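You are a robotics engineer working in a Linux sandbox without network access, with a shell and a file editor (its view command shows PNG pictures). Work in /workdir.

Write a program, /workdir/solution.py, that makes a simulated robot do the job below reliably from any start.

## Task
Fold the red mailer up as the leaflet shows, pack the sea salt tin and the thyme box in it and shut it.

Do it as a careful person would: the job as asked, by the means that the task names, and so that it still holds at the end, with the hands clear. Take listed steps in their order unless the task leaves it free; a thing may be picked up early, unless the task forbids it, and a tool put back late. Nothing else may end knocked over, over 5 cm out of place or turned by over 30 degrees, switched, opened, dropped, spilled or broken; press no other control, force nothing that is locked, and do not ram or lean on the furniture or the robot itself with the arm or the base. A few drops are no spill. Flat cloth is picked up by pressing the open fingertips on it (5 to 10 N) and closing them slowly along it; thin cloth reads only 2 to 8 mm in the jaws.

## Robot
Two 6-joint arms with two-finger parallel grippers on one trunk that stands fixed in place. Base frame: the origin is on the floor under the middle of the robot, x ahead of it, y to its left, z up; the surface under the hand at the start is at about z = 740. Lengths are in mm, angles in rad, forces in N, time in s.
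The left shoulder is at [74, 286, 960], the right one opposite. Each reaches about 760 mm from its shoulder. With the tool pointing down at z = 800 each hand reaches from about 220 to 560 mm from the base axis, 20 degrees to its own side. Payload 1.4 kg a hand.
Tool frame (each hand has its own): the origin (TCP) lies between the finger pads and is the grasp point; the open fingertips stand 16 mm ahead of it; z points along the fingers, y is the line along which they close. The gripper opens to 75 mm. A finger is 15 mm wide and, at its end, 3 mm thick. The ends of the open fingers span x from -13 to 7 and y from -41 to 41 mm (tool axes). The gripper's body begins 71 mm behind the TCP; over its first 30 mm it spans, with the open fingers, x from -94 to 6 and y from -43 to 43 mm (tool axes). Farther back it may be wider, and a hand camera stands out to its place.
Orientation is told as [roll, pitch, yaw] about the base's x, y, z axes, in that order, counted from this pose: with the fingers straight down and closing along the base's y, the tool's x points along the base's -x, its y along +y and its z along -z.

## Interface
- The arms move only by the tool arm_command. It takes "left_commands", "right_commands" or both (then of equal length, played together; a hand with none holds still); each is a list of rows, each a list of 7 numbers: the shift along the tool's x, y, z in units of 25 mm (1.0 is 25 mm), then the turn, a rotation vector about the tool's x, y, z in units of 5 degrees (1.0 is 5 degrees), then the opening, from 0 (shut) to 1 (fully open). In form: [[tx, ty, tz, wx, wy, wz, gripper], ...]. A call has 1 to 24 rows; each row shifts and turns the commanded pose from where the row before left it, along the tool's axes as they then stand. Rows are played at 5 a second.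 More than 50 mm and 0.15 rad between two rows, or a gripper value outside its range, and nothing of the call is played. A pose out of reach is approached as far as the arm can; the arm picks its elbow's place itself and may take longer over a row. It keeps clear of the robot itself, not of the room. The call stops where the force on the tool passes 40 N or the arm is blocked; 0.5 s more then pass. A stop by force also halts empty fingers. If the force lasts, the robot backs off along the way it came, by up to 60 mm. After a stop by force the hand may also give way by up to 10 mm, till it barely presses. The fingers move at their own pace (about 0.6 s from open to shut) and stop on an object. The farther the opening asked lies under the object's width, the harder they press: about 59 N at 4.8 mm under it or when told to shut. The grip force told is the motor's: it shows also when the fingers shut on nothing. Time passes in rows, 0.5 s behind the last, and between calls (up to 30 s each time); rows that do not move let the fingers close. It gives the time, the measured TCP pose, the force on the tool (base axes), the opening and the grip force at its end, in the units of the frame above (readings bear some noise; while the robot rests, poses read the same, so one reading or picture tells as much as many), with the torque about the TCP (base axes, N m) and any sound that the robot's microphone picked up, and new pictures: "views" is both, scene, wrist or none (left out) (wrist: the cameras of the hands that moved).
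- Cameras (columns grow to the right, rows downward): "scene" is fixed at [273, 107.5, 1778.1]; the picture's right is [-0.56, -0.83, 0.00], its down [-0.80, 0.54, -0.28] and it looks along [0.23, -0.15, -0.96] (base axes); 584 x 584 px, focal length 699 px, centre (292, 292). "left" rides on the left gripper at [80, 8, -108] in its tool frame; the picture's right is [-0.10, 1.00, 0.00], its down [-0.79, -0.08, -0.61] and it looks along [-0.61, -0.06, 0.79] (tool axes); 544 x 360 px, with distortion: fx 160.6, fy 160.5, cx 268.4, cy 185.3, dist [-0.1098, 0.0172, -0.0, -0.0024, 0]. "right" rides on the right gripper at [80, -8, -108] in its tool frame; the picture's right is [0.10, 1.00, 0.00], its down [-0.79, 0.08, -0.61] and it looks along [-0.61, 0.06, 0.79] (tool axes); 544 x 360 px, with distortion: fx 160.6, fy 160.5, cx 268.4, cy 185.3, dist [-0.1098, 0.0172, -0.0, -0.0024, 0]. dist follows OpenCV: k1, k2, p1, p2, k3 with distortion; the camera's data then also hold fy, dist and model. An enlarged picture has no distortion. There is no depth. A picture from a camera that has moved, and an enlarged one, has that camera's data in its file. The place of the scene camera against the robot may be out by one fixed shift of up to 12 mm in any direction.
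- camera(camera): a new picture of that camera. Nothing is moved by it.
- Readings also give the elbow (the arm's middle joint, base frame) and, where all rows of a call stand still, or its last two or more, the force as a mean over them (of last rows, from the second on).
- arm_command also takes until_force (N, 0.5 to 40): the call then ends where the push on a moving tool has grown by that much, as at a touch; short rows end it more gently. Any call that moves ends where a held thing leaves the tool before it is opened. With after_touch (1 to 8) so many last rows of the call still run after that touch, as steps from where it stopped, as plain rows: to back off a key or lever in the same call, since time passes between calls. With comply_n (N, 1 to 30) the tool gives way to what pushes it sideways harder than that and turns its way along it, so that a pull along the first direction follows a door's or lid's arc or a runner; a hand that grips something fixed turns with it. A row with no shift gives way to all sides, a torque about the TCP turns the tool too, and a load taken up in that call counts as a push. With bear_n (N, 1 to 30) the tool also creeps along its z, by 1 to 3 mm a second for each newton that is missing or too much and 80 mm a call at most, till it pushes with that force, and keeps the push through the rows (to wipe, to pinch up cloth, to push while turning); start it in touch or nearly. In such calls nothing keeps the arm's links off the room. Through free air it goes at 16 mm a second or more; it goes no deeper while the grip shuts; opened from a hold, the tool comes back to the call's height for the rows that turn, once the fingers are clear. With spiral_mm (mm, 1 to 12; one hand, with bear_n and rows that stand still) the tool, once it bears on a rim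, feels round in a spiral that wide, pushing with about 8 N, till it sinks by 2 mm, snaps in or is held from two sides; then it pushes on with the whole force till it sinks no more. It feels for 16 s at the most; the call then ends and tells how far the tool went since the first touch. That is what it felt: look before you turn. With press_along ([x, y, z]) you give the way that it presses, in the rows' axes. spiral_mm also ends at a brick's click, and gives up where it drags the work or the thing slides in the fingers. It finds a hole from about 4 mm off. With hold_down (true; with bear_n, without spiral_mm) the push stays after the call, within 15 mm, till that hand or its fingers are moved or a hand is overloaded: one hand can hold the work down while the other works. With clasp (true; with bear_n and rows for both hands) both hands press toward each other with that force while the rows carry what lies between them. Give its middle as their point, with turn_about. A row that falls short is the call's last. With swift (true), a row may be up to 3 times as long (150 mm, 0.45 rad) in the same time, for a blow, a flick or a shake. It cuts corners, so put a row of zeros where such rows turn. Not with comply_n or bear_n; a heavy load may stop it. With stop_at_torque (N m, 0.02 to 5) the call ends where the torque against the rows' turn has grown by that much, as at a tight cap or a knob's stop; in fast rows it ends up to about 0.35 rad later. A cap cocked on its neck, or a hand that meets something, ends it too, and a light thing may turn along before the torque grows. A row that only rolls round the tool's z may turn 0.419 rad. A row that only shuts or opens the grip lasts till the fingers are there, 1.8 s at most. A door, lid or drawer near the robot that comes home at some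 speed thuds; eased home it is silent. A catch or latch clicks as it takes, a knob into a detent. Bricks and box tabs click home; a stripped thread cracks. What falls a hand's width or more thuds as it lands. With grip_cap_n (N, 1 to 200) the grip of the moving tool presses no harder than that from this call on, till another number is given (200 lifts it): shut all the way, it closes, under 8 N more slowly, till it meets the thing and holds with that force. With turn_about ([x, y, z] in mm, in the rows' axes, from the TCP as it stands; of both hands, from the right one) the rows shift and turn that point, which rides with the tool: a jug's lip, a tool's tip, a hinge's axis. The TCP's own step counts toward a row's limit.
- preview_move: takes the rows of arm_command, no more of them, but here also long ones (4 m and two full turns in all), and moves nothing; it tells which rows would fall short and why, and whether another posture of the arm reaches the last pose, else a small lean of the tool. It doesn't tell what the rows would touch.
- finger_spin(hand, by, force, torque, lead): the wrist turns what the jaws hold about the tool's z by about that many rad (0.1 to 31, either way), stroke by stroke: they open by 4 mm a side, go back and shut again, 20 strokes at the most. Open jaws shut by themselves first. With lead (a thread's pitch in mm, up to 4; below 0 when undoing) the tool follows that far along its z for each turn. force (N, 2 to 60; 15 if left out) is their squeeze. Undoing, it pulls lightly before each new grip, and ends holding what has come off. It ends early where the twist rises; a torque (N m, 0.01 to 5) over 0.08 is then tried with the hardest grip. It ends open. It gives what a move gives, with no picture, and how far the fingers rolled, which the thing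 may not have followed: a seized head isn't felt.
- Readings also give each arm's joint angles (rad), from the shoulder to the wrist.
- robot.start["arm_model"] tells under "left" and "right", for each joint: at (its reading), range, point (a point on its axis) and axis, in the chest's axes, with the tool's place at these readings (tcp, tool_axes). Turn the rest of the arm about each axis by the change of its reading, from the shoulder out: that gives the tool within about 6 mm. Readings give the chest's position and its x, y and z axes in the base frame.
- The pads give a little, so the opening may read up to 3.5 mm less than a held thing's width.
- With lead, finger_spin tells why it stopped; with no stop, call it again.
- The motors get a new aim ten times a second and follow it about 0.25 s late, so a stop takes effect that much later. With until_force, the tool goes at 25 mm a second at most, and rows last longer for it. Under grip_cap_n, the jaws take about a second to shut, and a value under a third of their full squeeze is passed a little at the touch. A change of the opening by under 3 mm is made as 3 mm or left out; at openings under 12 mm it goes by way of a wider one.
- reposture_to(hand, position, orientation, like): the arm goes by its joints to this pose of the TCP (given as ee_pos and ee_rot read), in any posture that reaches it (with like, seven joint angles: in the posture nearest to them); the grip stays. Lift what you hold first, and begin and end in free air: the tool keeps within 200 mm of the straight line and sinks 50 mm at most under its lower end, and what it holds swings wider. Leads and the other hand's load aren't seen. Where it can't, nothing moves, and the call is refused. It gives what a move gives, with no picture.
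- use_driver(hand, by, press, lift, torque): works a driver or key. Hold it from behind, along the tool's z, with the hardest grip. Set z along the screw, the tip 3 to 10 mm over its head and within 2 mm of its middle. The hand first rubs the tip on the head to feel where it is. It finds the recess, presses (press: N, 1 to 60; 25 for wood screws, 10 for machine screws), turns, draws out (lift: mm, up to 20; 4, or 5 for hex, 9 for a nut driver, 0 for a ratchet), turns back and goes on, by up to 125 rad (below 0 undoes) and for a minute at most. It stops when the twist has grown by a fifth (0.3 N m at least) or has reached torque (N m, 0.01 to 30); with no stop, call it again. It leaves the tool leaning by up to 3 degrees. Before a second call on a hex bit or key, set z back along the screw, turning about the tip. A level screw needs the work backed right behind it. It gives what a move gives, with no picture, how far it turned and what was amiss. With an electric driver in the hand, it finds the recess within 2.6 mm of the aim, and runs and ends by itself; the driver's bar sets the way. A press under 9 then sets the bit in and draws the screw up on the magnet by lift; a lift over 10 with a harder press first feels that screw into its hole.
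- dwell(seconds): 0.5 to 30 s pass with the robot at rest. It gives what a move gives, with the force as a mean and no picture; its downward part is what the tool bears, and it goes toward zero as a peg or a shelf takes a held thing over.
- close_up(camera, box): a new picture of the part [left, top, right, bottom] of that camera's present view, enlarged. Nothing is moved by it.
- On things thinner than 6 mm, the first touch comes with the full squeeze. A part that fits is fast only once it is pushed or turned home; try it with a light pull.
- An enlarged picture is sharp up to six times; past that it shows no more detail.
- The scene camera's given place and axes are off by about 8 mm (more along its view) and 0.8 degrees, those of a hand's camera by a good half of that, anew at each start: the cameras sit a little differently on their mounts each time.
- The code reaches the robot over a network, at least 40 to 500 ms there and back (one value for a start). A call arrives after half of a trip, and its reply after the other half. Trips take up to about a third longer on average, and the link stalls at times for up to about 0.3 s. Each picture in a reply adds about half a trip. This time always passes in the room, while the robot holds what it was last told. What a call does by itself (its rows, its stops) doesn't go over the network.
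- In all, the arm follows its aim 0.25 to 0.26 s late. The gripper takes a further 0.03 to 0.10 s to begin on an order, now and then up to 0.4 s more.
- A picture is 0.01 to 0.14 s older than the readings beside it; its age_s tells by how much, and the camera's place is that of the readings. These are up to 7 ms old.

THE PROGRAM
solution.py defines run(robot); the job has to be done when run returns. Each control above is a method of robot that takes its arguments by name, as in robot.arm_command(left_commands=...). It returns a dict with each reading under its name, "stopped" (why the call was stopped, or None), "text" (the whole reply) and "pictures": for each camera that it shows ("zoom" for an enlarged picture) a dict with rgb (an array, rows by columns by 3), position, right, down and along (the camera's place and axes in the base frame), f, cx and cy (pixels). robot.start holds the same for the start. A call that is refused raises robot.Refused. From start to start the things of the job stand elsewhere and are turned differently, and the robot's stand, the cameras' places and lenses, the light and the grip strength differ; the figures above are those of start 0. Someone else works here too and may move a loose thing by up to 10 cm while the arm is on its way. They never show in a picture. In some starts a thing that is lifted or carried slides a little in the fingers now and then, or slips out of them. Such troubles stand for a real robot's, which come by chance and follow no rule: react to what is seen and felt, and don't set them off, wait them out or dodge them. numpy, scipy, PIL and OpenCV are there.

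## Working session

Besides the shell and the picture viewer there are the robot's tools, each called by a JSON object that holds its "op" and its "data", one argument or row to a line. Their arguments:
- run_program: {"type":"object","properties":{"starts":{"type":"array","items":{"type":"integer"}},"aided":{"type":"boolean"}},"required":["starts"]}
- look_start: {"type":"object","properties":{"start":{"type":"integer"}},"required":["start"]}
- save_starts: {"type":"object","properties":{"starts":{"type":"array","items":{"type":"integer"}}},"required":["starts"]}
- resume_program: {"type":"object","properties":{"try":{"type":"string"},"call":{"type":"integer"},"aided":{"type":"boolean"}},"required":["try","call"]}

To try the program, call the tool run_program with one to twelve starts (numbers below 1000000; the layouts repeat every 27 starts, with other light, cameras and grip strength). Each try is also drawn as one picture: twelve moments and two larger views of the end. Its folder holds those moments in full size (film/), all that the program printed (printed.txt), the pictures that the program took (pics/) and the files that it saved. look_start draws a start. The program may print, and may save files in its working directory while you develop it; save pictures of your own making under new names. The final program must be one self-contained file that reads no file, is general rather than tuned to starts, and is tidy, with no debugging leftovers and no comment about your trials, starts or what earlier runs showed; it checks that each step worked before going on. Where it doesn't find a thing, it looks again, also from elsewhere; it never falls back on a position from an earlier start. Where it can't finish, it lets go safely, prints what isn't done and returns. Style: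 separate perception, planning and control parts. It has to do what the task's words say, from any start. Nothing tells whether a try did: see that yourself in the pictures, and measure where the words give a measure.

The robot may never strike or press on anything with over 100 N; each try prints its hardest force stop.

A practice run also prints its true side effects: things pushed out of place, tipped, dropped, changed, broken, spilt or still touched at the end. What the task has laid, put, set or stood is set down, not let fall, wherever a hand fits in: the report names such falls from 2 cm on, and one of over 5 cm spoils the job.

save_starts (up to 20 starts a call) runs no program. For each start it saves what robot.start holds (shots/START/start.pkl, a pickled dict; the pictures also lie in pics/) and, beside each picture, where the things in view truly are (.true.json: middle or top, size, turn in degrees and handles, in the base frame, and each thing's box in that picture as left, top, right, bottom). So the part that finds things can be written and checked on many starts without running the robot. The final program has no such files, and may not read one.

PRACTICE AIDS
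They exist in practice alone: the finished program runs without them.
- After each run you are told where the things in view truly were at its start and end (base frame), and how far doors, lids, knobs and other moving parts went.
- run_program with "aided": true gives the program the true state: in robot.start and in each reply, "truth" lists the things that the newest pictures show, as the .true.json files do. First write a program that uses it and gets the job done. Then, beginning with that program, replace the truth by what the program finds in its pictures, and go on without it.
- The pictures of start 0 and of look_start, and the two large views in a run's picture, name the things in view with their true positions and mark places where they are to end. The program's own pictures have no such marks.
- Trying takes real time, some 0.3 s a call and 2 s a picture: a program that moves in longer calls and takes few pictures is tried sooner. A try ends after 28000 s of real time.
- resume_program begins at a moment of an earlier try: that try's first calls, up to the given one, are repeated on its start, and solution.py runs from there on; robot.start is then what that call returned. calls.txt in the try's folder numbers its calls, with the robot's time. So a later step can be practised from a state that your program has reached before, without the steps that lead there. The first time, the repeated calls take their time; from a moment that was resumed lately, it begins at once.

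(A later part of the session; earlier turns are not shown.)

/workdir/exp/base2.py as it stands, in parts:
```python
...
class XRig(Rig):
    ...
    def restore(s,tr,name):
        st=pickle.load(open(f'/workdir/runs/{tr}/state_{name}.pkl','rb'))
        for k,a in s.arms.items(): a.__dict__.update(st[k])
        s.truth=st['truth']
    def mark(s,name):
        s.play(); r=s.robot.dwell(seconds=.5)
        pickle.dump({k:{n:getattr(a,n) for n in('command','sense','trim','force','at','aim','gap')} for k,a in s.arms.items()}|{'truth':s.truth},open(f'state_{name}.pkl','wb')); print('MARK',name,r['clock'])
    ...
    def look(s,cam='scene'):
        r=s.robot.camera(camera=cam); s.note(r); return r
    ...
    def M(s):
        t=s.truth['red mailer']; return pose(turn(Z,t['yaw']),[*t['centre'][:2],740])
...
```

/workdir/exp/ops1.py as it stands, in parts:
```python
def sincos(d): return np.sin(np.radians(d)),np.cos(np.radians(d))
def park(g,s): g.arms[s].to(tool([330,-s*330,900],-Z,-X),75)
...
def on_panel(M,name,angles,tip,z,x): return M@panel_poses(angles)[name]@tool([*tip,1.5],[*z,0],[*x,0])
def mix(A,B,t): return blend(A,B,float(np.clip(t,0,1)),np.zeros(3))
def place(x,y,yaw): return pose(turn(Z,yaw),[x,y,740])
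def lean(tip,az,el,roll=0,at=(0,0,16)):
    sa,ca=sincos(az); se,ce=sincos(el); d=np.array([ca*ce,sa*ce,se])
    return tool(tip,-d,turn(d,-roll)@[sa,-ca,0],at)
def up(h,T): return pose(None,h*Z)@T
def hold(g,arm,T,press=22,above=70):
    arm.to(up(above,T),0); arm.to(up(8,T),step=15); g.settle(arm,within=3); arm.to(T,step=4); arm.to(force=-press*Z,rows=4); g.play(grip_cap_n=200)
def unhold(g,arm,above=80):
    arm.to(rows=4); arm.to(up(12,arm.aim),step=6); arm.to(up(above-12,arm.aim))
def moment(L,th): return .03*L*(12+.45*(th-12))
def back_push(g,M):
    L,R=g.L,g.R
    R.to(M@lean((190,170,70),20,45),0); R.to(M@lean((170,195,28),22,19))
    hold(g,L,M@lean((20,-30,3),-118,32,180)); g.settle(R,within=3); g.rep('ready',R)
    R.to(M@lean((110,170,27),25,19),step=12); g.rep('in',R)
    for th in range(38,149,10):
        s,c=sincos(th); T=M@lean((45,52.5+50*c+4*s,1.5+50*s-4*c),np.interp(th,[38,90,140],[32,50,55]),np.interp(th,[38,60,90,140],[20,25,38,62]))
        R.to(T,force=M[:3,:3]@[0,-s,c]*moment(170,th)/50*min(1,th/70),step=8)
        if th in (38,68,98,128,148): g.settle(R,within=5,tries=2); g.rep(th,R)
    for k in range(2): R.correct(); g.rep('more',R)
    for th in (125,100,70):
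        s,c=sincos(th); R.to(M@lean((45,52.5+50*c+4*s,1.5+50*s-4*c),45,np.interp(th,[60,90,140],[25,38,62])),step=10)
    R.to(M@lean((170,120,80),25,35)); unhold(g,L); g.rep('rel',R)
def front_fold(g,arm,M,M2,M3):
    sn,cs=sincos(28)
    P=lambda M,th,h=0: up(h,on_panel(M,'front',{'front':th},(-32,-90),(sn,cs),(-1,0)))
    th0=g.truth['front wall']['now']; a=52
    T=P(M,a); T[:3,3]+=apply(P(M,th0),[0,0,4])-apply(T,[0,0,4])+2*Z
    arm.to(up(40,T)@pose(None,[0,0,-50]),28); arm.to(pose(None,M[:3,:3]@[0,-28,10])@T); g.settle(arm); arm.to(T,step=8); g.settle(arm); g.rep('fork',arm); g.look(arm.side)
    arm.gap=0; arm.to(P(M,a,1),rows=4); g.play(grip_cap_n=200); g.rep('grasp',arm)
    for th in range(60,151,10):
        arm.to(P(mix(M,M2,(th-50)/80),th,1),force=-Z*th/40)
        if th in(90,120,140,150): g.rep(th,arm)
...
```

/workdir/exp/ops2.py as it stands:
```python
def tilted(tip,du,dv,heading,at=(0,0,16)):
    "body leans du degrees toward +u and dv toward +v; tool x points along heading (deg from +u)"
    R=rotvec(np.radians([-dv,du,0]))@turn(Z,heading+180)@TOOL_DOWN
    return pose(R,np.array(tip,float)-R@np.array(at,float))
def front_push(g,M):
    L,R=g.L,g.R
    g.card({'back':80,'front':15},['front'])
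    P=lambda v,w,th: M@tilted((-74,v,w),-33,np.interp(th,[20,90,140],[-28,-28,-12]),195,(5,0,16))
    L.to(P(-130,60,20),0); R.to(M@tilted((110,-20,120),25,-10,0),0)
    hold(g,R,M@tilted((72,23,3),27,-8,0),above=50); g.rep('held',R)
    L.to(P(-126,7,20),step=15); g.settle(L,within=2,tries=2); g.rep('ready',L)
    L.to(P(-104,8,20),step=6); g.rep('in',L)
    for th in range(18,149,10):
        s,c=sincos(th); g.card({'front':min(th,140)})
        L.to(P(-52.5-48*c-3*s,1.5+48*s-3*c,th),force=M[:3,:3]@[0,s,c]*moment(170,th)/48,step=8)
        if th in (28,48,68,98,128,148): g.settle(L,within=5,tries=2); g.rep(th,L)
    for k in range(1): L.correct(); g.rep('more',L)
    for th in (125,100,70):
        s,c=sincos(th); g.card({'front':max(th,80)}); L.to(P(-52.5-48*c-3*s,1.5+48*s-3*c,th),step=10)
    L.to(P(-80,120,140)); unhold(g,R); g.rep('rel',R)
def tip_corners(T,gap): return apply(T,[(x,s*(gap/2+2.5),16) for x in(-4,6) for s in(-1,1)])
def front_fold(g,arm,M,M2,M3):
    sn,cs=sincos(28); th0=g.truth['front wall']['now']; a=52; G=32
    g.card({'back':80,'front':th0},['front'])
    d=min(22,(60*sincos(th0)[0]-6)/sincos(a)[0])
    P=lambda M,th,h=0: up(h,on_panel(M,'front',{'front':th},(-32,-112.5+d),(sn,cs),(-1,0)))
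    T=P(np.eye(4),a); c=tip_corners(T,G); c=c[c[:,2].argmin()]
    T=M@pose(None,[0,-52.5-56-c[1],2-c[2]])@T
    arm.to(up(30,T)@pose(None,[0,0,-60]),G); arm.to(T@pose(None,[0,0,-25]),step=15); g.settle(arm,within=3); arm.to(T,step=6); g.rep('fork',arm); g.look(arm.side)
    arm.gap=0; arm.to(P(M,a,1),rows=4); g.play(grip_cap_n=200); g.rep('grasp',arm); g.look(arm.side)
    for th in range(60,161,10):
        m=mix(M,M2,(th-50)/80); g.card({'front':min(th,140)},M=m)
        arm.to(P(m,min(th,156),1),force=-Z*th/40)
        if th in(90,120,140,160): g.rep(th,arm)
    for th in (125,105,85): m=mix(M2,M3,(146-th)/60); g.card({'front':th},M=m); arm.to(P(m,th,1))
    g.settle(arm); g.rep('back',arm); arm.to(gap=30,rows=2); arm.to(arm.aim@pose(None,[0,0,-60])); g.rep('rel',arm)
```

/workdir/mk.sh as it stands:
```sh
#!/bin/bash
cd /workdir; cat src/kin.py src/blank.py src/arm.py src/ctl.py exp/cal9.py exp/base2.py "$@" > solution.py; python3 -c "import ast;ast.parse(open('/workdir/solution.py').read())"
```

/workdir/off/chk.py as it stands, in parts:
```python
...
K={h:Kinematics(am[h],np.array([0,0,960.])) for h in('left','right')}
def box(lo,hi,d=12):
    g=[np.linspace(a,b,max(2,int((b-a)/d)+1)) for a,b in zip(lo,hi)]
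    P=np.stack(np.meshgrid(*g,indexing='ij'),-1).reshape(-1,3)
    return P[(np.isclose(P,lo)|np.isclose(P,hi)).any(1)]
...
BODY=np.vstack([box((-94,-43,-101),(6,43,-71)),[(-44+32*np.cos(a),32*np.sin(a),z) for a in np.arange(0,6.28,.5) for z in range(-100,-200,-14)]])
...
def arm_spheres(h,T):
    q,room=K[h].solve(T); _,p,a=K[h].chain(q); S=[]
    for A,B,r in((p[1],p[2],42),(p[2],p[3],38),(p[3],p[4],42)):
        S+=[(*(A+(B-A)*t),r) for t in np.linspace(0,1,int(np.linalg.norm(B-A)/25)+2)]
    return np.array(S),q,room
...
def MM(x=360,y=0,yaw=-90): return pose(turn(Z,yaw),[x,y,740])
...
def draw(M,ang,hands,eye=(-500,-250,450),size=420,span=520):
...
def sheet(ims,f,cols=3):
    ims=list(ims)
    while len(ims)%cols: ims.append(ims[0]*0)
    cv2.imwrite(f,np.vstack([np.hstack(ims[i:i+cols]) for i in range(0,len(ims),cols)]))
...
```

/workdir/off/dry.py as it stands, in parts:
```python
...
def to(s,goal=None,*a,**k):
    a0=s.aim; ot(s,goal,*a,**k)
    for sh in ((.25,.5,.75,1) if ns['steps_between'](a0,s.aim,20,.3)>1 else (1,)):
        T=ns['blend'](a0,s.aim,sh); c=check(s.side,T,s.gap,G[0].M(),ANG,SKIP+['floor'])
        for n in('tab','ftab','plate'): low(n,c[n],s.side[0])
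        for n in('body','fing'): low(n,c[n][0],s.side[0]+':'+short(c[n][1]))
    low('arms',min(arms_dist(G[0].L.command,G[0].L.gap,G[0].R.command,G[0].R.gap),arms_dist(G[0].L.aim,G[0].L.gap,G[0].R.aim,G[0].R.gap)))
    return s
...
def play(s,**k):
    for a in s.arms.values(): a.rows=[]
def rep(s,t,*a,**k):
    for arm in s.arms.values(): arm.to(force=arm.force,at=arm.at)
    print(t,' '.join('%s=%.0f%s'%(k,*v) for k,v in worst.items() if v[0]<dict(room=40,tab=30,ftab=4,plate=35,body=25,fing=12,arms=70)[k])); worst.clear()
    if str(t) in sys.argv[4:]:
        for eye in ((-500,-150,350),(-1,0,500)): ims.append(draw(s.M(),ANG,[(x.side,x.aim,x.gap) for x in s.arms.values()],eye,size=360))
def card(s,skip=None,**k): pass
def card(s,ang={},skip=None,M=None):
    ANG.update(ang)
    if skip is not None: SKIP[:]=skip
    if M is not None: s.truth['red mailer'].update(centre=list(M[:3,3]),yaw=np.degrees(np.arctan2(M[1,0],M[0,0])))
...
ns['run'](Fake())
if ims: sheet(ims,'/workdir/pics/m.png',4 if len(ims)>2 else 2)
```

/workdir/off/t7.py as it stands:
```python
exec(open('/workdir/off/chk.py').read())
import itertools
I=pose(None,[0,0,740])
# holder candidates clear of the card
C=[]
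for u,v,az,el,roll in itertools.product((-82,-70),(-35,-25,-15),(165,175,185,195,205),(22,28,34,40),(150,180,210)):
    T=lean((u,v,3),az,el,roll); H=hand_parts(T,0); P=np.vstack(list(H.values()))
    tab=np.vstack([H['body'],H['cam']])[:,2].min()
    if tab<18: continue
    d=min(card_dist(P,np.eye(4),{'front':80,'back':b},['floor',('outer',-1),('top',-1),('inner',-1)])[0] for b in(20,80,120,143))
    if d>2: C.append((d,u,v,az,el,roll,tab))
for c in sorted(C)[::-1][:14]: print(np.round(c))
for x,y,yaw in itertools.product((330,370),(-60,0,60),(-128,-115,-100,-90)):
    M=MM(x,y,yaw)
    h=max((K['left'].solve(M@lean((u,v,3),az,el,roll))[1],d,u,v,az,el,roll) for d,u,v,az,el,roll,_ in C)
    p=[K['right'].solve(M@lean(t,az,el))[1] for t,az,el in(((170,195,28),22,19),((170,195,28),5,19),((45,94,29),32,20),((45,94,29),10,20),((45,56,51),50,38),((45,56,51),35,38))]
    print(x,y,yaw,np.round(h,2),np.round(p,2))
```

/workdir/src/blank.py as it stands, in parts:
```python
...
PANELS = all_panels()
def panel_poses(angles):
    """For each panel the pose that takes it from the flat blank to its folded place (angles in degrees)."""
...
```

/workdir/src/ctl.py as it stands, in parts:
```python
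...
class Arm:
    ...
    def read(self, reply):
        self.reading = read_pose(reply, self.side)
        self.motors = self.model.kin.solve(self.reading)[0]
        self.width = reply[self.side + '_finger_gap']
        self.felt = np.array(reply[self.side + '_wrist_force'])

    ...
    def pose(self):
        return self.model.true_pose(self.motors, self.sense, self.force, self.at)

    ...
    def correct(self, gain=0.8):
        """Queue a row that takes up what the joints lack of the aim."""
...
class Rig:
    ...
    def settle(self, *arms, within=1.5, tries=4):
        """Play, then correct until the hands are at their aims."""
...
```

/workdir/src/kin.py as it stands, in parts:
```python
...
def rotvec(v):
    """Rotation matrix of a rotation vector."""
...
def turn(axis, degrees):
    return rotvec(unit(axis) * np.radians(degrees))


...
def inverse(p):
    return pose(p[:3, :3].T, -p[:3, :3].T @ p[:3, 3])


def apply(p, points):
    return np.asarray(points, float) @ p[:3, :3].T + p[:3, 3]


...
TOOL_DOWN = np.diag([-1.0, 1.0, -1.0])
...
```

```bash
cd /workdir && sed -i "s/{'front':80,'back':b}/{'front':80,'back':b,('wing',-1):-28*(b>130),('back_ear',-1):-28*(b>130),('front_ear',-1):-15}/; s/tab<18/tab<9/; s/(22,28,34,40)/(31,34,38)/; s/(150,180,210)/(165,180,195)/" off/t7.py; time python3 off/t7.py
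```

```text
[ 11. -82. -25. 205.  31. 195.  11.]
[ 10. -82. -25. 205.  34. 180.  16.]
[ 10. -82. -25. 205.  31. 180.  11.]
[ 10. -82. -15. 205.  31. 180.  11.]
[  9. -82. -35. 195.  34. 180.  16.]
[  9. -82. -35. 195.  31. 180.  11.]
[  9. -82. -15. 205.  31. 195.  11.]
[  8. -82. -25. 195.  31. 195.  11.]
[  8. -82. -35. 195.  31. 195.  11.]
[  8. -82. -25. 195.  31. 180.  11.]
[  7. -82. -25. 205.  34. 195.  16.]
[  6. -82. -25. 195.  34. 180.  16.]
[  6. -82. -15. 205.  34. 180.  16.]
[  5. -70. -25. 205.  31. 180.  11.]
330 -60 -128 [  0.64   4.55 -82.   -25.   205.    38.   180.  ] [0.39 0.3  0.31 0.49 0.63 0.64]
330 -60 -115 [  0.72   4.55 -82.   -25.   205.    38.   180.  ] [-0.03  0.31  0.34  0.37  0.5   0.63]
330 -60 -100 [  0.71   3.1  -82.   -25.   195.    34.   195.  ] [-0.53  0.05 -0.03  0.31  0.09  0.46]
330 -60 -90 [  0.64   2.02 -82.   -35.   185.    38.   180.  ] [-0.91 -0.38 -0.48  0.33 -0.22  0.18]
330 0 -128 [  0.64   4.06 -82.   -35.   195.    38.   180.  ] [0.32 0.32 0.36 0.23 0.63 0.69]
330 0 -115 [  0.66   4.55 -82.   -25.   205.    38.   180.  ] [0.34 0.3  0.31 0.48 0.64 0.63]
330 0 -100 [  0.66   4.06 -82.   -35.   195.    38.   180.  ] [-0.4   0.31  0.24  0.35  0.15  0.61]
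330 0 -90 [  0.59   2.02 -82.   -35.   185.    38.   180.  ] [-0.81 -0.19 -0.34  0.32 -0.34  0.26]
330 60 -128 [  0.65   2.27 -82.   -35.   205.    38.   180.  ] [0.3  0.44 0.47 0.15 0.66 0.76]
330 60 -115 [  0.67   2.02 -82.   -35.   185.    38.   180.  ] [0.3  0.35 0.35 0.56 0.63 0.66]
330 60 -100 [  0.64   4.06 -82.   -35.   195.    38.   180.  ] [-0.21  0.3   0.32  0.43  0.17  0.63]
330 60 -90 [  0.62   2.02 -82.   -35.   185.    38.   180.  ] [-0.75 -0.01 -0.23  0.35 -0.25  0.31]
370 -60 -128 [  0.64   4.55 -82.   -25.   205.    38.   180.  ] [0.36 0.3  0.32 0.5  0.64 0.64]
370 -60 -115 [  0.7    4.55 -82.   -25.   205.    38.   180.  ] [-0.36  0.3   0.34  0.37  0.34  0.63]
370 -60 -100 [  0.79   3.52 -82.   -15.   205.    34.   195.  ] [-0.77 -0.17 -0.36  0.31 -0.22  0.29]
370 -60 -90 [  0.77   2.02 -82.   -35.   185.    38.   180.  ] [-1.28 -0.71 -0.51  0.33 -0.43 -0.1 ]
370 0 -128 [  0.63   4.06 -82.   -35.   195.    38.   180.  ] [0.31 0.35 0.36 0.4  0.63 0.68]
370 0 -115 [  0.65   4.55 -82.   -25.   205.    38.   180.  ] [0.21 0.3  0.31 0.47 0.47 0.63]
370 0 -100 [  0.72   4.55 -82.   -25.   205.    38.   180.  ] [-0.61  0.3  -0.16  0.35 -0.25  0.41]
370 0 -90 [  0.69   2.02 -82.   -35.   185.    38.   180.  ] [-1.19 -0.52 -0.53  0.31 -0.36 -0.17]
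370 60 -128 [  0.65   2.27 -82.   -35.   205.    38.   180.  ] [0.31 0.46 0.45 0.32 0.65 0.74]
370 60 -115 [  0.64   4.06 -82.   -35.   195.    38.   180.  ] [0.3  0.36 0.34 0.59 0.58 0.65]
370 60 -100 [  0.68   4.55 -82.   -25.   205.    38.   180.  ] [-0.47  0.3  -0.05  0.41 -0.16  0.5 ]
370 60 -90 [  0.64   2.02 -82.   -35.   185.    38.   180.  ] [-1.13 -0.33 -0.58  0.34 -0.52 -0.11]
real	0m5.142s
user	0m5.276s
sys	0m0.052s
```

```bash
cd /workdir && python3 - <<'E'
s=open('exp/ops2.py').read()
i=s.index('def front_push'); j=s.index('def tip_corners')
s=s[:i]+s[j:]
s=s.replace("g.card({'back':80,'front':th0},['front'])","g.card({'back':15,'front':th0},['front'],M)")
s=s.replace("if th in(90,120,140,160): g.rep(th,arm)","if th in(160,): arm.to(force=arm.force,rows=10); g.rep(th,arm)")
s=s.replace("; g.look(arm.side)","").replace("arm.to(P(M,a,1),rows=4)","arm.to(P(M,a,0),force=-2*Z,rows=4)").replace("min(th,156)","min(th,153)")
s+='''def back_push(g,M):
    L,R=g.L,g.R; g.card({'back':15,'front':80},['back','lid',('wing',1),('outer',-1)],M)
    R.to(M@lean((190,170,70),20,45),0); R.to(M@lean((170,195,28),22,19))
    H=M@lean((-80,-22,3),200,34,180); L.to(up(110,H),0)
    hold(g,L,H,press=28); g.settle(R,within=3); g.rep('ready',R)
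    R.to(M@lean((110,170,27),25,19),step=12); g.rep('in',R)
    def P(th):
        s,c=sincos(th); r=np.interp(th,[30,70],[100,54])
        return M@lean((np.interp(th,[30,80],[70,-10]),52.5+r*c+4*s,1.5+r*s-4*c),np.interp(th,[30,60,90,140],[20,32,50,55]),np.interp(th,[38,60,90,140],[17,22,38,62])),M[:3,:3]@[0,-s,c]*moment(170,th)/r
    for th in range(28,149,10):
        g.card({'back':min(th,142)}); T,F=P(th); R.to(T,force=F,step=10)
        if th in (38,68,98,128,148): g.settle(R,within=6,tries=1); g.rep(th,R)
    R.correct(); R.to(force=R.force,rows=8); g.rep('more',R)
    for th in (125,100,70): g.card({'back':max(th,80)}); R.to(P(th)[0],step=10)
    R.to(M@lean((170,120,80),25,35)); unhold(g,L,110); g.rep('rel',R)
def shift(g,arm,M,goal):
    sn,cs=sincos(20); g.card({},['front'],M)
    P=lambda M,h=0: up(h,on_panel(M,'front',{'front':84},(-35,-95),(sn,cs),(-1,0)))
    arm.to(P(M,45),30); g.settle(arm,within=3); arm.to(P(M),step=12); arm.gap=0; arm.to(rows=3); g.rep('grasp',arm)
    for t in (.25,.5,.75,1): m=mix(M,goal,t); g.card(M=m); arm.to(P(m))
    g.settle(arm); arm.to(gap=30,rows=2); arm.to(P(goal,45)); g.rep('shifted',arm)
'''
open('exp/ops2.py','w').write(s)
E
cat > exp/e13.py <<'E'
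def run(robot):
    g=XRig(robot); L,R=g.L,g.R; g.restore('024_start9','flipped')
    park(g,1); g.play()
    front_fold(g,L,g.M(),place(345,0,-72),place(360,10,-126)); g.mark('front')
    back_push(g,g.M()); park(g,1); g.mark('back')
    shift(g,L,g.M(),place(390,0,-90)); g.mark('shifted')
E
./mk.sh exp/ops1.py exp/ops2.py exp/e13.py;  python3 off/dry.py 371 4 -126; grep dwell runs/024_start9/calls.txt
```

```text
fork room=23l6 ftab=2l plate=27l
grasp room=32l3 plate=34l
160 room=23l4 tab=17l body=9l:back
back room=29l4 tab=30l
rel room=32l6
ready room=25r5 tab=16r ftab=1l body=13l:innerL fing=6l:front_earL
in room=24r5 tab=15r ftab=1l body=13l:innerL fing=6l:front_earL
38 room=25r5 tab=16l ftab=1l body=3r:wingR fing=6l:front_earL
68 room=32r5 tab=16l ftab=1l body=-1r:wingR fing=6l:front_earL
98 tab=16l ftab=1l body=-1r:wingR fing=6l:front_earL
128 tab=16l ftab=1l body=4l:wingL fing=6l:front_earL
148 tab=16l ftab=1l body=0l:wingL fing=-1l:wingL
more tab=16l ftab=1l body=0l:wingL fing=-1l:wingL
rel tab=16l ftab=1l body=-0r:wingR fing=6l:front_earL
grasp room=38l4
shifted 
28 44.1 s dwell
60 82.9 s dwell
```

```bash
cd /workdir && sed -i 's/\[20,32,50,55\]/[22,42,56,58]/' exp/ops2.py && ./mk.sh exp/ops1.py exp/ops2.py exp/e13.py;  python3 off/dry.py 371 4 -126 | sed -n 8,11p
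```

```text
38 room=22r5 tab=16l ftab=1l body=3r:wingR fing=6l:front_earL
68 room=27r5 tab=16l ftab=1l body=-1r:wingR fing=6l:front_earL
98 tab=16l ftab=1l body=-1r:wingR fing=6l:front_earL
128 tab=16l ftab=1l body=4l:wingL fing=6l:front_earL
```

{"op": "resume_program", "data": {
  "try": "024_start9",
  "call": 28,
  "aided": true
}}

```text
start 9: the program ran to its end; ended at 135 s after 60 calls; force stops 0; side effects: none; picture: runs/029_start9/film.png
truly, at the start (base frame, mm): red mailer middle [419.0, -27.0, 741.0], turned -90.0 degrees; sea salt tin middle [388.0, 271.0, 749.0], turned 149.0 degrees; red mailer inside top [423.0, -27.0, 743.0], turned -90.0 degrees; thyme box middle [570.0, -241.0, 749.0], turned -82.0 degrees; grooved side middle [339.0, -555.0, 764.0], turned 90.0 degrees; red mailer left front ear middle [337.0, 81.0, 741.0], turned to -0.0 degrees (shut 90.0, open 0.0); grooved side middle [410.0, -555.0, 764.0], turned -90.0 degrees; red mailer left inner wall middle [419.0, 159.0, 741.0], turned to 0.0 degrees (shut 90.0, open 0.0); red mailer left wall top middle [419.0, 126.0, 741.0], turned to 0.0 degrees (shut 90.0, open 0.0); red mailer left outer wall middle [419.0, 92.0, 741.0], turned to -0.0 degrees (shut 90.0, open 0.0); red mailer front wall middle [336.0, -27.0, 741.0], turned to 0.0 degrees (shut 90.0, open 0.0); red mailer left back ear middle [501.0, 81.0, 741.0], turned to 0.0 degrees (shut 90.0, open 0.0); carved tile middle [499.0, -540.0, 748.0], turned -96.0 degrees; carved tile middle [499.0, -620.0, 748.0], turned -86.0 degrees; red mailer back wall middle [502.0, -27.0, 741.0], turned to -0.0 degrees (shut 90.0, open 0.0); red mailer right inner wall middle [419.0, -213.0, 741.0], turned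 to 0.0 degrees (shut 90.0, open 0.0)
truly, at the end (base frame, mm): red mailer middle [388.0, 0.0, 753.0], turned -90.0 degrees; sea salt tin middle [388.0, 271.0, 749.0], turned 149.0 degrees; red mailer inside top [392.0, 0.0, 753.0], turned -90.0 degrees; thyme box middle [570.0, -245.0, 749.0], turned -79.0 degrees; red mailer front wall middle [336.0, 0.0, 794.0], turned to 76.4 degrees (shut 90.0, open 0.0); red mailer left front ear middle [332.0, 107.0, 793.0], turned to -8.5 degrees (shut 90.0, open 0.0); red mailer left outer wall middle [388.0, 119.0, 753.0], turned to 0.3 degrees (shut 90.0, open 0.0); red mailer right front ear middle [333.0, -108.0, 793.0], turned to -8.5 degrees (shut 90.0, open 0.0); red mailer left wall top middle [387.0, 153.0, 753.0], turned to -0.0 degrees (shut 90.0, open 0.0); red mailer back wall middle [470.0, 0.0, 742.0], turned to 12.6 degrees (shut 90.0, open 0.0); red mailer left inner wall middle [387.0, 186.0, 753.0], turned to 0.0 degrees (shut 90.0, open 0.0); red mailer left back ear middle [468.0, 108.0, 742.0], turned to 0.6 degrees (shut 90.0, open 0.0); red mailer right outer wall middle [389.0, -119.0, 753.0], turned to 0.4 degrees (shut 90.0, open 0.0); red mailer right wall top middle [389.0, -153.0, 753.0], turned to 0.1 degrees (shut 90.0, open 0.0); red mailer right inner wall middle [389.0, -186.0, 753.0], turned to -0.1 degrees (shut 90.0, open 0.0); red mailer right back ear middle [469.0, -108.0, 742.0], turned to -0.2 degrees (shut 90.0, open 0.0)
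truly, parts that move: red mailer left front ear turns from 90 (shut) to 0 (open) degrees: -0 at the start, -23.1 to -0 on the way, -8.5 at the end; red mailer left inner wall turns from 90 (shut) to 0 (open) degrees: 0 at the start, 0 to 0 on the way, 0 at the end; red mailer left wall top turns from 90 (shut) to 0 (open) degrees: 0 at the start, -0.1 to 0 on the way, -0 at the end; red mailer left outer wall turns from 90 (shut) to 0 (open) degrees: -0 at the start, -0 to 1.1 on the way, 0.3 at the end; red mailer front wall turns from 90 (shut) to 0 (open) degrees: 0 at the start, 0 to 147 on the way, 76.4 at the end; red mailer left back ear turns from 90 (shut) to 0 (open) degrees: 0 at the start, 0 to 0.6 on the way, 0.6 at the end; red mailer back wall turns from 90 (shut) to 0 (open) degrees: -0 at the start, -0 to 41 on the way, 12.6 at the end; red mailer right inner wall turns from 90 (shut) to 0 (open) degrees: 0 at the start, -0.1 to 0 on the way, -0.1 at the end
fork miss [-1 -3 -1] rot [-0 -0  0] gap 31 F[-2 -5  6] [371, 4, 742] -126.0 t0 fw=20 bw=14
grasp miss [-2 10  8] rot [ 3  0 -0] gap 2 F[-1 -1 -4] [382, -5, 744] -126.0 t2 fw=46 bw=14
160 miss [ 4 10  7] rot [ 2 -2  1] gap 3 F[-2 -4  9] [353, -3, 744] -72.0 t2 lfe=-23 low=1 fw=147 bw=14 rfe=-23
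back miss [ 2 -2  5] rot [-0 -0 -0] gap 2 F[ 2 -9 19] [355, 9, 742] -126.0 t0 lfe=-8 fw=86 bw=12 rfe=-8 l=-1
rel miss [-2 15 -1] rot [3 1 0] gap 30 F[ 2 -1 -2] [356, 8, 753] -126.0 t12 lfe=-8 fw=83 bw=13 rfe=-8 l~-1
MARK front 80.6
ready miss [ 0 -0 -1] rot [-0  0  0] gap 0 F[-0 -2  3] [355, 8, 741] -126.0 t0 lfe=-8 fw=83 bw=13 rfe~-8
in miss [ 1 -1 -1] rot [0 0 0] gap 0 F[ 1  7 -6] [360, 7, 741] -123.0 t0 lfe=-8 fw=83 bw=12 rfe~-8 rlw=-2
38 miss [-0 -3  4] rot [-0  1  1] gap 0 F[ 3 -5  5] [360, 7, 741] -123.0 t0 lfe=-8 fw=83 bw=12 rfe~-8 rlw=-2
68 miss [ 1 -8  2] rot [-1 -1  1] gap 0 F[ 4 -8  4] [360, 7, 741] -123.0 t0 lfe=-8 fw=83 bw=12 rfe~-8 rlw=-2
98 miss [ 5 -8 -2] rot [-1 -2  1] gap 0 F[-2  1 -4] [360, 7, 741] -123.0 t0 lfe=-8 fw=83 bw=12 rfe=-8 rlw=-2
128 miss [ 8 -6 -7] rot [-0 -2  0] gap 0 F[-1 -1 -4] [360, 7, 741] -123.0 t0 lfe=-8 fw=83 bw=12 rfe=-8 rlw~-2
148 miss [  7   0 -11] rot [ 1 -2 -0] gap 0 F[-6  4 -2] [360, 7, 741] -123.0 t0 lfe=-8 fw=83 bw=12 rfe=-8 rlw~-2
more miss [ 4  0 -7] rot [-0 -1 -0] gap 0 F[-1 -2 -4] [360, 7, 741] -123.0 t0 lfe=-8 fw=83 bw=12 rfe=-8 rlw~-2
rel miss [1 5 1] rot [ 0  0 -0] gap 0 F[-2  6 -3] [361, 7, 752] -123.0 t11 lfe=-8 fw=83 bw=12 rfe~-8
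MARK back 117.8
grasp miss [-2 -3 -0] rot [ 0  1 -0] gap 2 F[ 1 -1  4] [355, 10, 749] -123.0 t8 lfe=-8 fw=76 bw=12 rfe=-8
shifted miss [ 6  5 10] rot [ 2 -2  0] gap 30 F[-3 -0 -3] [388, 0, 753] -90.0 t12 lfe=-8 fw=76 bw=13 rfe=-8
MARK shifted 134.4
```

```bash
cd /workdir
python3 - <<'E'
s=open('exp/ops2.py').read()
s=s.replace("R.to(M@lean((170,195,28),22,19))","R.to(M@lean((160,185,12),15,28))")
s=s.replace("R.to(M@lean((110,170,27),25,19),step=12); g.rep('in',R)","R.to(M@lean((112,174,12),15,28),step=12); g.rep('in',R); R.to(M@lean((92,162,36),20,19),step=10)")
s=s.replace("[30,60,90,140],[22,42,56,58]","[30,60,90,140],[22,42,56,58]")
open('exp/ops2.py','w').write(s)
E
cat > exp/e13.py <<'E'
def run(robot):
    g=XRig(robot); L,R=g.L,g.R; g.restore('029_start9','front')
    back_push(g,g.M()); park(g,1); g.mark('back')
    shift(g,L,g.M(),place(390,0,-90)); g.mark('shifted')
E
./mk.sh exp/ops1.py exp/ops2.py exp/e13.py;  python3 off/dry.py 356 8 -126 | head -3; grep dwell runs/029_start9/calls.txt
```

```text
ready room=36l4 tab=15r ftab=1l body=13l:innerL fing=6l:front_earL
in tab=15r ftab=1l body=13l:innerL fing=6l:front_earL
38 room=22r5 tab=16l ftab=1l body=3r:wingR fing=6l:front_earL
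28 44.1 s dwell
29 45.2 s dwell
51 80.6 s dwell
78 117.8 s dwell
88 134.4 s dwell
```

```bash
cd /workdir && cat >> exp/ops2.py <<'E'
def mir(s,tip,du,dv,heading,at=(0,0,16)):
    return tilted((s*tip[0],tip[1],tip[2]),s*du,dv,90+s*(heading-90),(at[0],s*at[1],at[2]))
def ears(g,M,s):
    A,B=g.arms[s],g.arms[-s]; g.card({'front':82,'back':82},[('front_ear',s),('back_ear',s)],M)
    H=M@mir(-s,(62,-5,3),28,-5,-15,(5,0,16)); B.to(up(110,H),0); hold(g,B,H,press=20,above=80)
    for name,e in(('back_ear',1),('front_ear',-1)):
        def P(ph,h=0,r=35):
            sn,c=sincos(ph); o=[np.interp(ph,[0,140],k) for k in (((50,35),(0,-20),(-90,-40)) if e>0 else ((30,30),(-5,0),(-10,-20)))]
            return M@mir(s,(85+r*c+5*sn,e*(57-r*sn+5*c),26+h),*o), M[:3,:3]@[-s*sn,-e*c,0]*moment(55,max(ph,0))/r
        T=P(-35)[0]; A.to(pose(None,M[:3,:3]@[s*50,0,60])@T,0); A.to(T,step=15); g.rep(name,A)
        for ph in range(-15,151,15):
            g.card({(name,s):min(ph,140)}); T,F=P(ph); A.to(T,force=F,step=10)
            if ph in(60,105,150): g.settle(A,within=5,tries=1); g.rep(ph,A)
        A.to(force=F,rows=8); g.rep('wait',A)
        for ph in (120,90,60): g.card({(name,s):max(ph,80)}); A.to(P(ph)[0],step=12)
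        A.to(P(60,55)[0]); g.rep('rel',A)
    unhold(g,B,110); g.play()
E
cat > exp/e13.py <<'E'
def run(robot):
    g=XRig(robot); L,R=g.L,g.R; g.restore('029_start9','front')
    back_push(g,g.M()); park(g,1); g.mark('back')
    shift(g,L,g.M(),place(390,0,-90)); g.mark('shifted')
    ears(g,g.M(),1); ears(g,g.M(),-1); g.mark('ears')
E
./mk.sh exp/ops1.py exp/ops2.py exp/e13.py;  python3 off/dry.py 356 8 -126 | tail -n +12 | sed 's/ftab=-*[01][lr]//'
```

```text
back_ear ftab=2l body=15l:lid
60 ftab=2l body=2r:wingR fing=-1r:wingR
105 ftab=2l body=-1r:wingR fing=-1r:wingR
150 ftab=2l body=-1r:wingR fing=-1r:wingR arms=52
wait ftab=2l body=-1r:wingR fing=-1r:lid arms=52
rel ftab=2l body=-1r:wingR fing=-1r:wingR
front_ear ftab=2l body=15l:lid
60 ftab=2l body=15l:lid arms=65
105 ftab=2l body=15l:lid arms=40
150 ftab=2l body=15l:lid fing=9r:front arms=16
wait ftab=2l body=15l:lid fing=9r:front arms=16
rel ftab=2l body=15l:lid arms=32
back_ear ftab=2l body=11l:tuck fing=-1l:wingL arms=8
60 ftab=2r body=2l:wingL fing=-1l:wingL
105 ftab=2r body=-1l:wingL fing=-1l:wingL
150 ftab=2r body=-1l:wingL fing=-1l:wingL arms=52
wait ftab=2r body=-1l:wingL fing=-1l:lid arms=52
rel ftab=2r body=-1l:wingL fing=-1l:wingL
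front_ear ftab=2r body=15r:lid fing=0r:back_earR
60 ftab=2r body=15r:lid fing=0r:back_earR arms=65
105 ftab=2r body=15r:lid fing=0r:back_earR arms=40
150 ftab=2r body=15r:lid fing=0r:back_earR arms=16
wait ftab=2r body=15r:lid fing=0r:back_earR arms=16
rel ftab=2r body=15r:lid fing=0r:back_earR arms=32
```

```bash
cd /workdir && cat > off/opt.py <<'E'
"pose optimiser. frames: (M, angles, {s:(T in mailer frame,gap,skip)})"
exec(open('/workdir/off/chk.py').read())
from scipy.spatial import ConvexHull
from scipy.spatial.distance import cdist
def planes(P):
    E=ConvexHull(P).equations; return E[np.unique(E.round(3),axis=0,return_index=True)[1]]
def fpiece(zs): return np.array([(x,y,z) for z in zs for x in(np.interp(-z,[-16,0,25,40,48],[-4,-16,-45,-65,-92]),6) for y in(0,np.interp(16-z,[0,35,60,70],[2.5,9,24,26]))])
FP=[planes(fpiece(z)) for z in((16,-20),(-20,-40),(-40,-48,-70))]
RP=[planes(box((-94,-43,-101),(6,43,-71),200)),planes(BODY[-104:]),planes(box((0,-12,-135),(60,12,-120),200)),planes(box((60,-26,-138),(104,26,-96),200))]
def sd(P,Es): return np.min([(P@E[:,:3].T+E[:,3]).max(1) for E in Es],0)
def hand_sd(P,T,gap):
    Q=apply(inverse(T),P); F=Q.copy(); F[:,1]=abs(F[:,1])-gap/2
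    return sd(F,FP),sd(Q,RP)
def grid(poly):
    g=[(u,v) for u in np.arange(poly[:,0].min()+5,poly[:,0].max(),14) for v in np.arange(poly[:,1].min()+5,poly[:,1].max(),14) if cv2.pointPolygonTest(poly.astype('f4'),(u,v),False)>0]
    g+=[p for a,b in zip(poly,np.roll(poly,-1,0)) for p in np.linspace(a,b,int(np.linalg.norm(b-a)/8)+1,endpoint=False)]
    return np.c_[g,np.full(len(g),1.5)]
GR={n:grid(p[3]) for n,p in PANELS.items()}; _c={}
def cardpts(ang):
    k=str(ang)
    if k not in _c: ps=panel_poses(ang); _c[k]=np.vstack([apply(ps[n],GR[n]) for n in GR])
    return _c[k]
NM=[n for n in GR for _ in GR[n]]; NI=np.array([list(GR).index(n) for n in NM])
COARSE=np.vstack([fpiece((16,-20,-48)),fpiece((16,-20,-48))*[1,-1,1],box((-94,-43,-101),(6,43,-71),28),BODY[-104::3],box((60,-26,-138),(104,26,-96),40)])
WANT=dict(room=45,tab=20,plate=35,body=18,fing=7,arms=65)
def clear(M,ang,hands):
    P=cardpts(ang); out={}; S={}
    for s,(T,gap,skip) in hands.items():
        h='left' if s<0 else 'right'; c='LR'[s>0]; f,b=hand_sd(P,T,gap); f[np.isin(NI,[list(GR).index(n) for n in ['floor',*skip]])]=99
        S[s],q,room=arm_spheres(h,M@T); rg=K[h].range
        out['room',c]=(room*100,np.minimum(q-rg[:,0],rg[:,1]-q).argmin()+1); out['fing',c]=(f.min(),NM[f.argmin()]); out['body',c]=(b.min(),NM[b.argmin()])
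        W=apply(M@T,COARSE[24:]); A=np.vstack([np.c_[W,np.zeros(len(W))],S[s][12:]])
        out['tab',c]=((A[:,2]-A[:,3]).min()-740,'')
        out['plate',c]=((np.linalg.norm(np.maximum(0,np.c_[A[:,0]-158,abs(A[:,2]-904)-11]),axis=1)-A[:,3]).min(),'')
    if len(hands)==2:
        d=(cdist(S[-1][:,:3],S[1][:,:3])-S[-1][:,3:]-S[1][:,3]).min()
        for s in S:
            A=np.vstack([np.c_[apply(M@hands[s][0],COARSE),np.zeros(len(COARSE))],S[s][12:]])
            d=min(d,(np.minimum(*hand_sd(A[:,:3],M@hands[-s][0],hands[-s][1]))-A[:,3]).min())
        out['arms','']=(d,'')
    return out
def optimise(f,x0,sig,iters=40,pop=24,want={},reg=.02,extra=None,seed=0):
    W={**WANT,**want}; x0=np.array(x0,float); sig=np.array(sig,float)*np.ones(len(x0)); rng=np.random.default_rng(seed)
    def cost(x): return sum((max(0,W[k[0]]-v[0])/max(12,W[k[0]]*.6))**2 for fr in f(x) for k,v in clear(*fr).items())+reg*(((x-x0)/sig)**2).mean()+(extra(x) if extra else 0)
    m=np.zeros(len(x0)); C=np.eye(len(x0)); best=(cost(x0),x0); w=np.log(pop/3+.5)-np.log(np.arange(1,pop//3+1)); w/=w.sum()
    for it in range(iters):
        D=rng.multivariate_normal(m,C,pop); c=np.array([cost(x0+d*sig) for d in D]); o=c.argsort()[:len(w)]
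        if c[o[0]]<best[0]: best=(c[o[0]],x0+D[o[0]]*sig)
        E=D[o]-m; C=.8*C+.2*(E.T*w)@E; m=w@D[o]
    x=best[1].round(); print('cost %.2f'%best[0],x.astype(int).tolist()); report(f(x),W); return x
def report(frames,W=WANT):
    for i,fr in enumerate(frames):
        t=' '.join('%s%s=%.0f:%s'%(*k,v[0],v[1] if not isinstance(v[1],tuple) else v[1][0]) for k,v in clear(*fr).items() if v[0]<W[k[0]]-1)
        if t: print('  ',i,t)
def show(frames,eyes=((-500,-150,350),(-1,0,500))):
    ims=[draw(M,ang,[('left' if s<0 else 'right',M@T,g) for s,(T,g,_) in hands.items()],e,size=360,span=430) for M,ang,hands in frames for e in eyes]; sheet(ims,'/workdir/pics/m.png',min(4,len(ims)))
def tilted(tip,du,dv,heading,at=(0,0,16)):
    R=rotvec(np.radians([-dv,du,0]))@turn(Z,heading+180)@TOOL_DOWN
    return pose(R,np.array(tip,float)-R@np.array(at,float))
def mir(s,tip,du,dv,heading,at=(0,0,16)):
    return tilted((s*tip[0],tip[1],tip[2]),s*du,dv,90+s*(heading-90),(at[0],s*at[1],at[2]))
E
cat > off/t8.py <<'E'
exec(open('/workdir/off/opt.py').read())
M=MM(float(sys.argv[1]),0,-90)
def ear(e,x,hold):
    name=('back_ear' if e>0 else 'front_ear',1); fr=[]
    for ph in(-30,10,50,95,145):
        sn,c=sincos(ph); t=np.clip(ph/140,0,1); o=x[:3]*(1-t)+x[3:6]*t
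        fr.append((M,{'front':82,'back':82,('back_ear',1):80,name:max(0,ph-5)},{1:(mir(1,(85+35*c+5*sn,e*(57-35*sn+5*c),28),*o),0,[name] if ph>0 else []),-1:hold}))
    return fr
def f(x):
    hold=(mir(-1,(x[12],x[13],3),*x[14:17],(5,0,16)),0,[('outer',-1)])
    fr=ear(1,x[:6],hold)+ear(-1,x[6:12],hold)
    for q in fr: q[1].update({('back_ear',-1):80,('front_ear',-1):80})
    return fr
x=optimise(f,[55,10,-60,35,-25,-20, 30,-5,-10,35,0,-20, 55,-5,28,-5,-15],[12,12,25]*4+[10,10,8,8,15],iters=45)
E
time python3 off/t8.py 390 & python3 off/t8.py 430; wait
```

```text
cost 1.96 [46, -27, -95, 47, -16, 25, 41, -15, -9, 48, 11, -7, 50, -5, 32, -1, -4]
   0 fingR=2:back_ear bodyR=17:wing fingL=5:front_ear bodyL=17:front_ear
   1 fingL=5:front_ear bodyL=17:front_ear
   2 fingR=2:wing tabR=15: fingL=5:front_ear bodyL=17:front_ear
   3 tabR=17: fingL=5:front_ear bodyL=17:front_ear
   4 bodyR=14:wing fingL=5:front_ear bodyL=17:front_ear arms=39:
   5 fingL=5:front_ear bodyL=17:front_ear
   6 fingL=5:front_ear bodyL=17:front_ear
   7 fingL=5:front_ear bodyL=17:front_ear
   8 fingL=5:front_ear bodyL=17:front_ear arms=62:
   9 bodyR=14:inner fingL=5:front_ear bodyL=17:front_ear arms=41:
cost 1.31 [47, -23, -133, 47, -14, 41, 31, -11, 37, 55, -17, -75, 54, -18, 29, -3, -15]
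   0 fingR=2:back_ear fingL=6:front_ear
   1 fingL=6:front_ear
   2 fingR=3:wing fingL=6:front_ear
   3 fingL=6:front_ear arms=59:
   4 roomR=41:6 bodyR=15:wing fingL=6:front_ear arms=36:
   5 roomR=38:3 fingL=6:front_ear arms=57:
   6 fingL=6:front_ear arms=63:
   7 fingL=6:front_ear arms=60:
   8 fingL=6:front_ear arms=61:
   9 fingR=5:front fingL=6:front_ear
real	0m27.774s
user	0m27.438s
sys	0m0.039s
```

```bash
cd /workdir
cat exp/e7.py; grep -l "e7\|lift" runs/01[2-6]*/solution.py; cat runs/014_start9/printed.txt | cut -c1-170 | head -30
```

```text
def run(robot):
    g=Rig(robot); M=g.M(); D=lambda *v:M[:3,:3]@np.array(v,float)
    g.g['left']=0; g.g['right']=0
    L=lambda u,v,w: M@tool([u,v,w],[.7,.1,-1],[0,-1,0])
    g.path('left',[L(-70,0,80)]); g.path('left',[L(-70,0,3)],step=10); g.go('left',L(-70,0,3),force=(0,0,-20))
    at=(0,0,16)
    O=lambda p,a=0: tool(p,[-np.sin(np.radians(a)),0,-np.cos(np.radians(a))],[0,-1,0],at)
    def rep(t): g.zoom(apply(M,[100,0,30]),150); print(t,apply(inverse(M)@g.true('right'),at).round(1),g.angles()[22:])
    scoop(g,'right',M,(214,0),(1,0),O,top=20); rep('scoop')
    for p in ([205,0,40],[194,0,58],[178,0,78],[160,0,92],[140,0,102]):
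        g.path('right',[M@O(p)],step=5,force=D(-4,0,0)); rep(p)
    g.path('right',[M@O([150,0,60],30)],step=5); rep('down')
    g.path('right',[M@O([180,0,20],45),M@O([230,0,10],45)],step=8); rep('rel')
    arc=lambda a,r:[88+r*np.cos(np.radians(a)),0,r*np.sin(np.radians(a))]
    def force(h='right'):
        q=g.K[h].solve(read_pose(g.r,h))[0]; dq=g.K[h].solve(g.cmd[h])[0]-q; T,p,a=g.K[h].chain(q); J=np.cross(a,(apply(T,[0,0,16])-p)/1000)
        F=np.linalg.lstsq(J/KP[:,None],dq-g.ff[h],rcond=None)[0]; print('    F',M[:3,:3].T@F,dq-g.ff[h],M[:3,:3].T@g.r[h+'_wrist_force'])
    for a,F in ((150,0),(165,0),(172,10),(175,22)):
        way=[M@O([180,0,12],55)]+[M@O(arc(x,50),min(55,185-x)) for x in np.linspace(30,a,8)]
        g.path('right',way,step=10)
        if F: g.path('right',way[-1:]*4,force=(0,0,-F))
        rep(('to',a)); force()
        g.path('right',way[-1:]*2); g.path('right',way[::-1]+[M@O([180,0,10],45)],step=10); rep('back')
    g.path('right',[M@O([180,0,150],20),M@O([30,0,150],20),M@O([30,0,100],10)]+[M@O(arc(x,100),0) for x in np.linspace(110,45,5)]); rep('open45')
    g.path('right',[M@O(arc(x,100),0) for x in np.linspace(45,110,5)]+[M@O([20,0,100],20)],step=10); rep('back')
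    g.path('right',[M@O(arc(x,100),0) for x in np.linspace(110,3,7)]); rep('open0')
    g.path('right',[M@O(arc(x,100),0) for x in np.linspace(3,110,7)]+[M@O([20,0,100],20)],step=10); rep('back')
    g.save()
scoop [213.   -3.6  18.9] -90.0 0 riw=4.5 rwt=4.9 row=4.8
[205, 0, 40] [204.7  -3.7  39.5] -90.0 0 riw=13.1 rwt=13.6 row=6.7
[194, 0, 58] [189.5  -3.3  60.2] -90.0 0 riw=14.5 rwt=29.3 row=10.2
[178, 0, 78] [163.9  -1.3  77.5] -90.0 0 riw=14.4 rwt=49.9 row=14.4
[160, 0, 92] [145.7  -2.   90.3] -90.0 0 riw=13.0 rwt=53.3 row=24.9
[140, 0, 102] [116.4   0.6 105. ] -90.0 0 riw=-1.0 rwt=23.9 row=4.8
down [153.4  -0.8  56.7] -90.0 0 riw=-1.0 rwt=23.9 row=4.8
rel [232.7  -0.   10. ] -90.0 0 riw=-1.3 rwt=19.4 row=5.7
('to', 70) [110.1  -2.1  38.9] -90.0 0 riw=1.2 rwt=25.4 row=63.3
back [229.1  -2.2   8.7] -90.0 0 riw=1.2 rwt=25.4 row=28.9
('to', 90) [92.3 -1.6 42.5] -90.0 0 riw=1.2 rwt=25.3 row=86.0
back [229.4  -3.1   6.7] -90.0 0 riw=1.2 rwt=25.3 row=41.7
('to', 110) [74.  -3.3 41.5] -90.0 0 riw=1.2 rwt=25.3 row=110.1
back [229.3  -2.5   6.5] -90.0 0 riw=1.2 rwt=25.3 row=54.5
('to', 130) [57.8 -3.4 36. ] -90.0 0 riw=1.2 rwt=25.3 row=131.0
back [228.3  -1.3   8.5] -90.0 0 riw=1.2 rwt=25.3 row=66.4
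10s [228.3  -1.3   8.5] -90.0 0 riw=1.2 rwt=25.3 row=66.4
40s [228.3  -1.3   8.5] -90.0 0 riw=1.2 rwt=25.3 row=66.4
```

```bash
cd /workdir && cat > off/t8.py <<'E'
exec(open('/workdir/off/opt.py').read())
M=MM(float(sys.argv[1]),0,-90)
def ear(e,x,hold):
    name=('back_ear' if e>0 else 'front_ear',1); fr=[]
    for ph in(-35,10,50,95,145):
        sn,c=sincos(ph); t=np.clip(ph/140,0,1); o=x[:3]*(1-t)+x[3:6]*t
        fr.append((M,{'front':82,'back':82,('back_ear',1):80,name:max(-8,ph-5),('inner',1):20},{1:(mir(1,(85+35*c+5*sn,e*(57-35*sn+5*c),28),*o),0,[name] if ph>0 else []),-1:hold}))
    return fr
def f(x):
    hold=(mir(-1,(80,x[12],3),*x[13:16],(5,0,16)),0,[('outer',-1)])
    return ear(1,x[:6],hold)+ear(-1,x[6:12],hold)
x=optimise(f,[47,-15,-100,40,-25,-20, 30,-5,-10,45,-5,-50, -15,50,-15,-75],[10,10,20]*4+[10,8,8,15],iters=45,reg=.15)
E
time python3 off/t8.py 390 & python3 off/t8.py 420; wait
```

```text
cost 0.76 [49, -28, -103, 25, -31, -6, 24, -18, -28, 43, -18, -78, -36, 41, -13, -83]
   0 fingR=-1:back_ear
   2 fingR=4:wing
   4 bodyR=16:front_ear
cost 0.76 [51, -29, -106, 25, -30, 2, 32, -18, -31, 37, -3, 10, -18, 46, -17, -112]
   0 fingR=-0:back_ear bodyR=16:inner
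   1 bodyR=15:inner
   2 fingR=6:wing
   3 bodyR=17:front_ear
real	0m25.550s
user	0m25.374s
sys	0m0.064s
```

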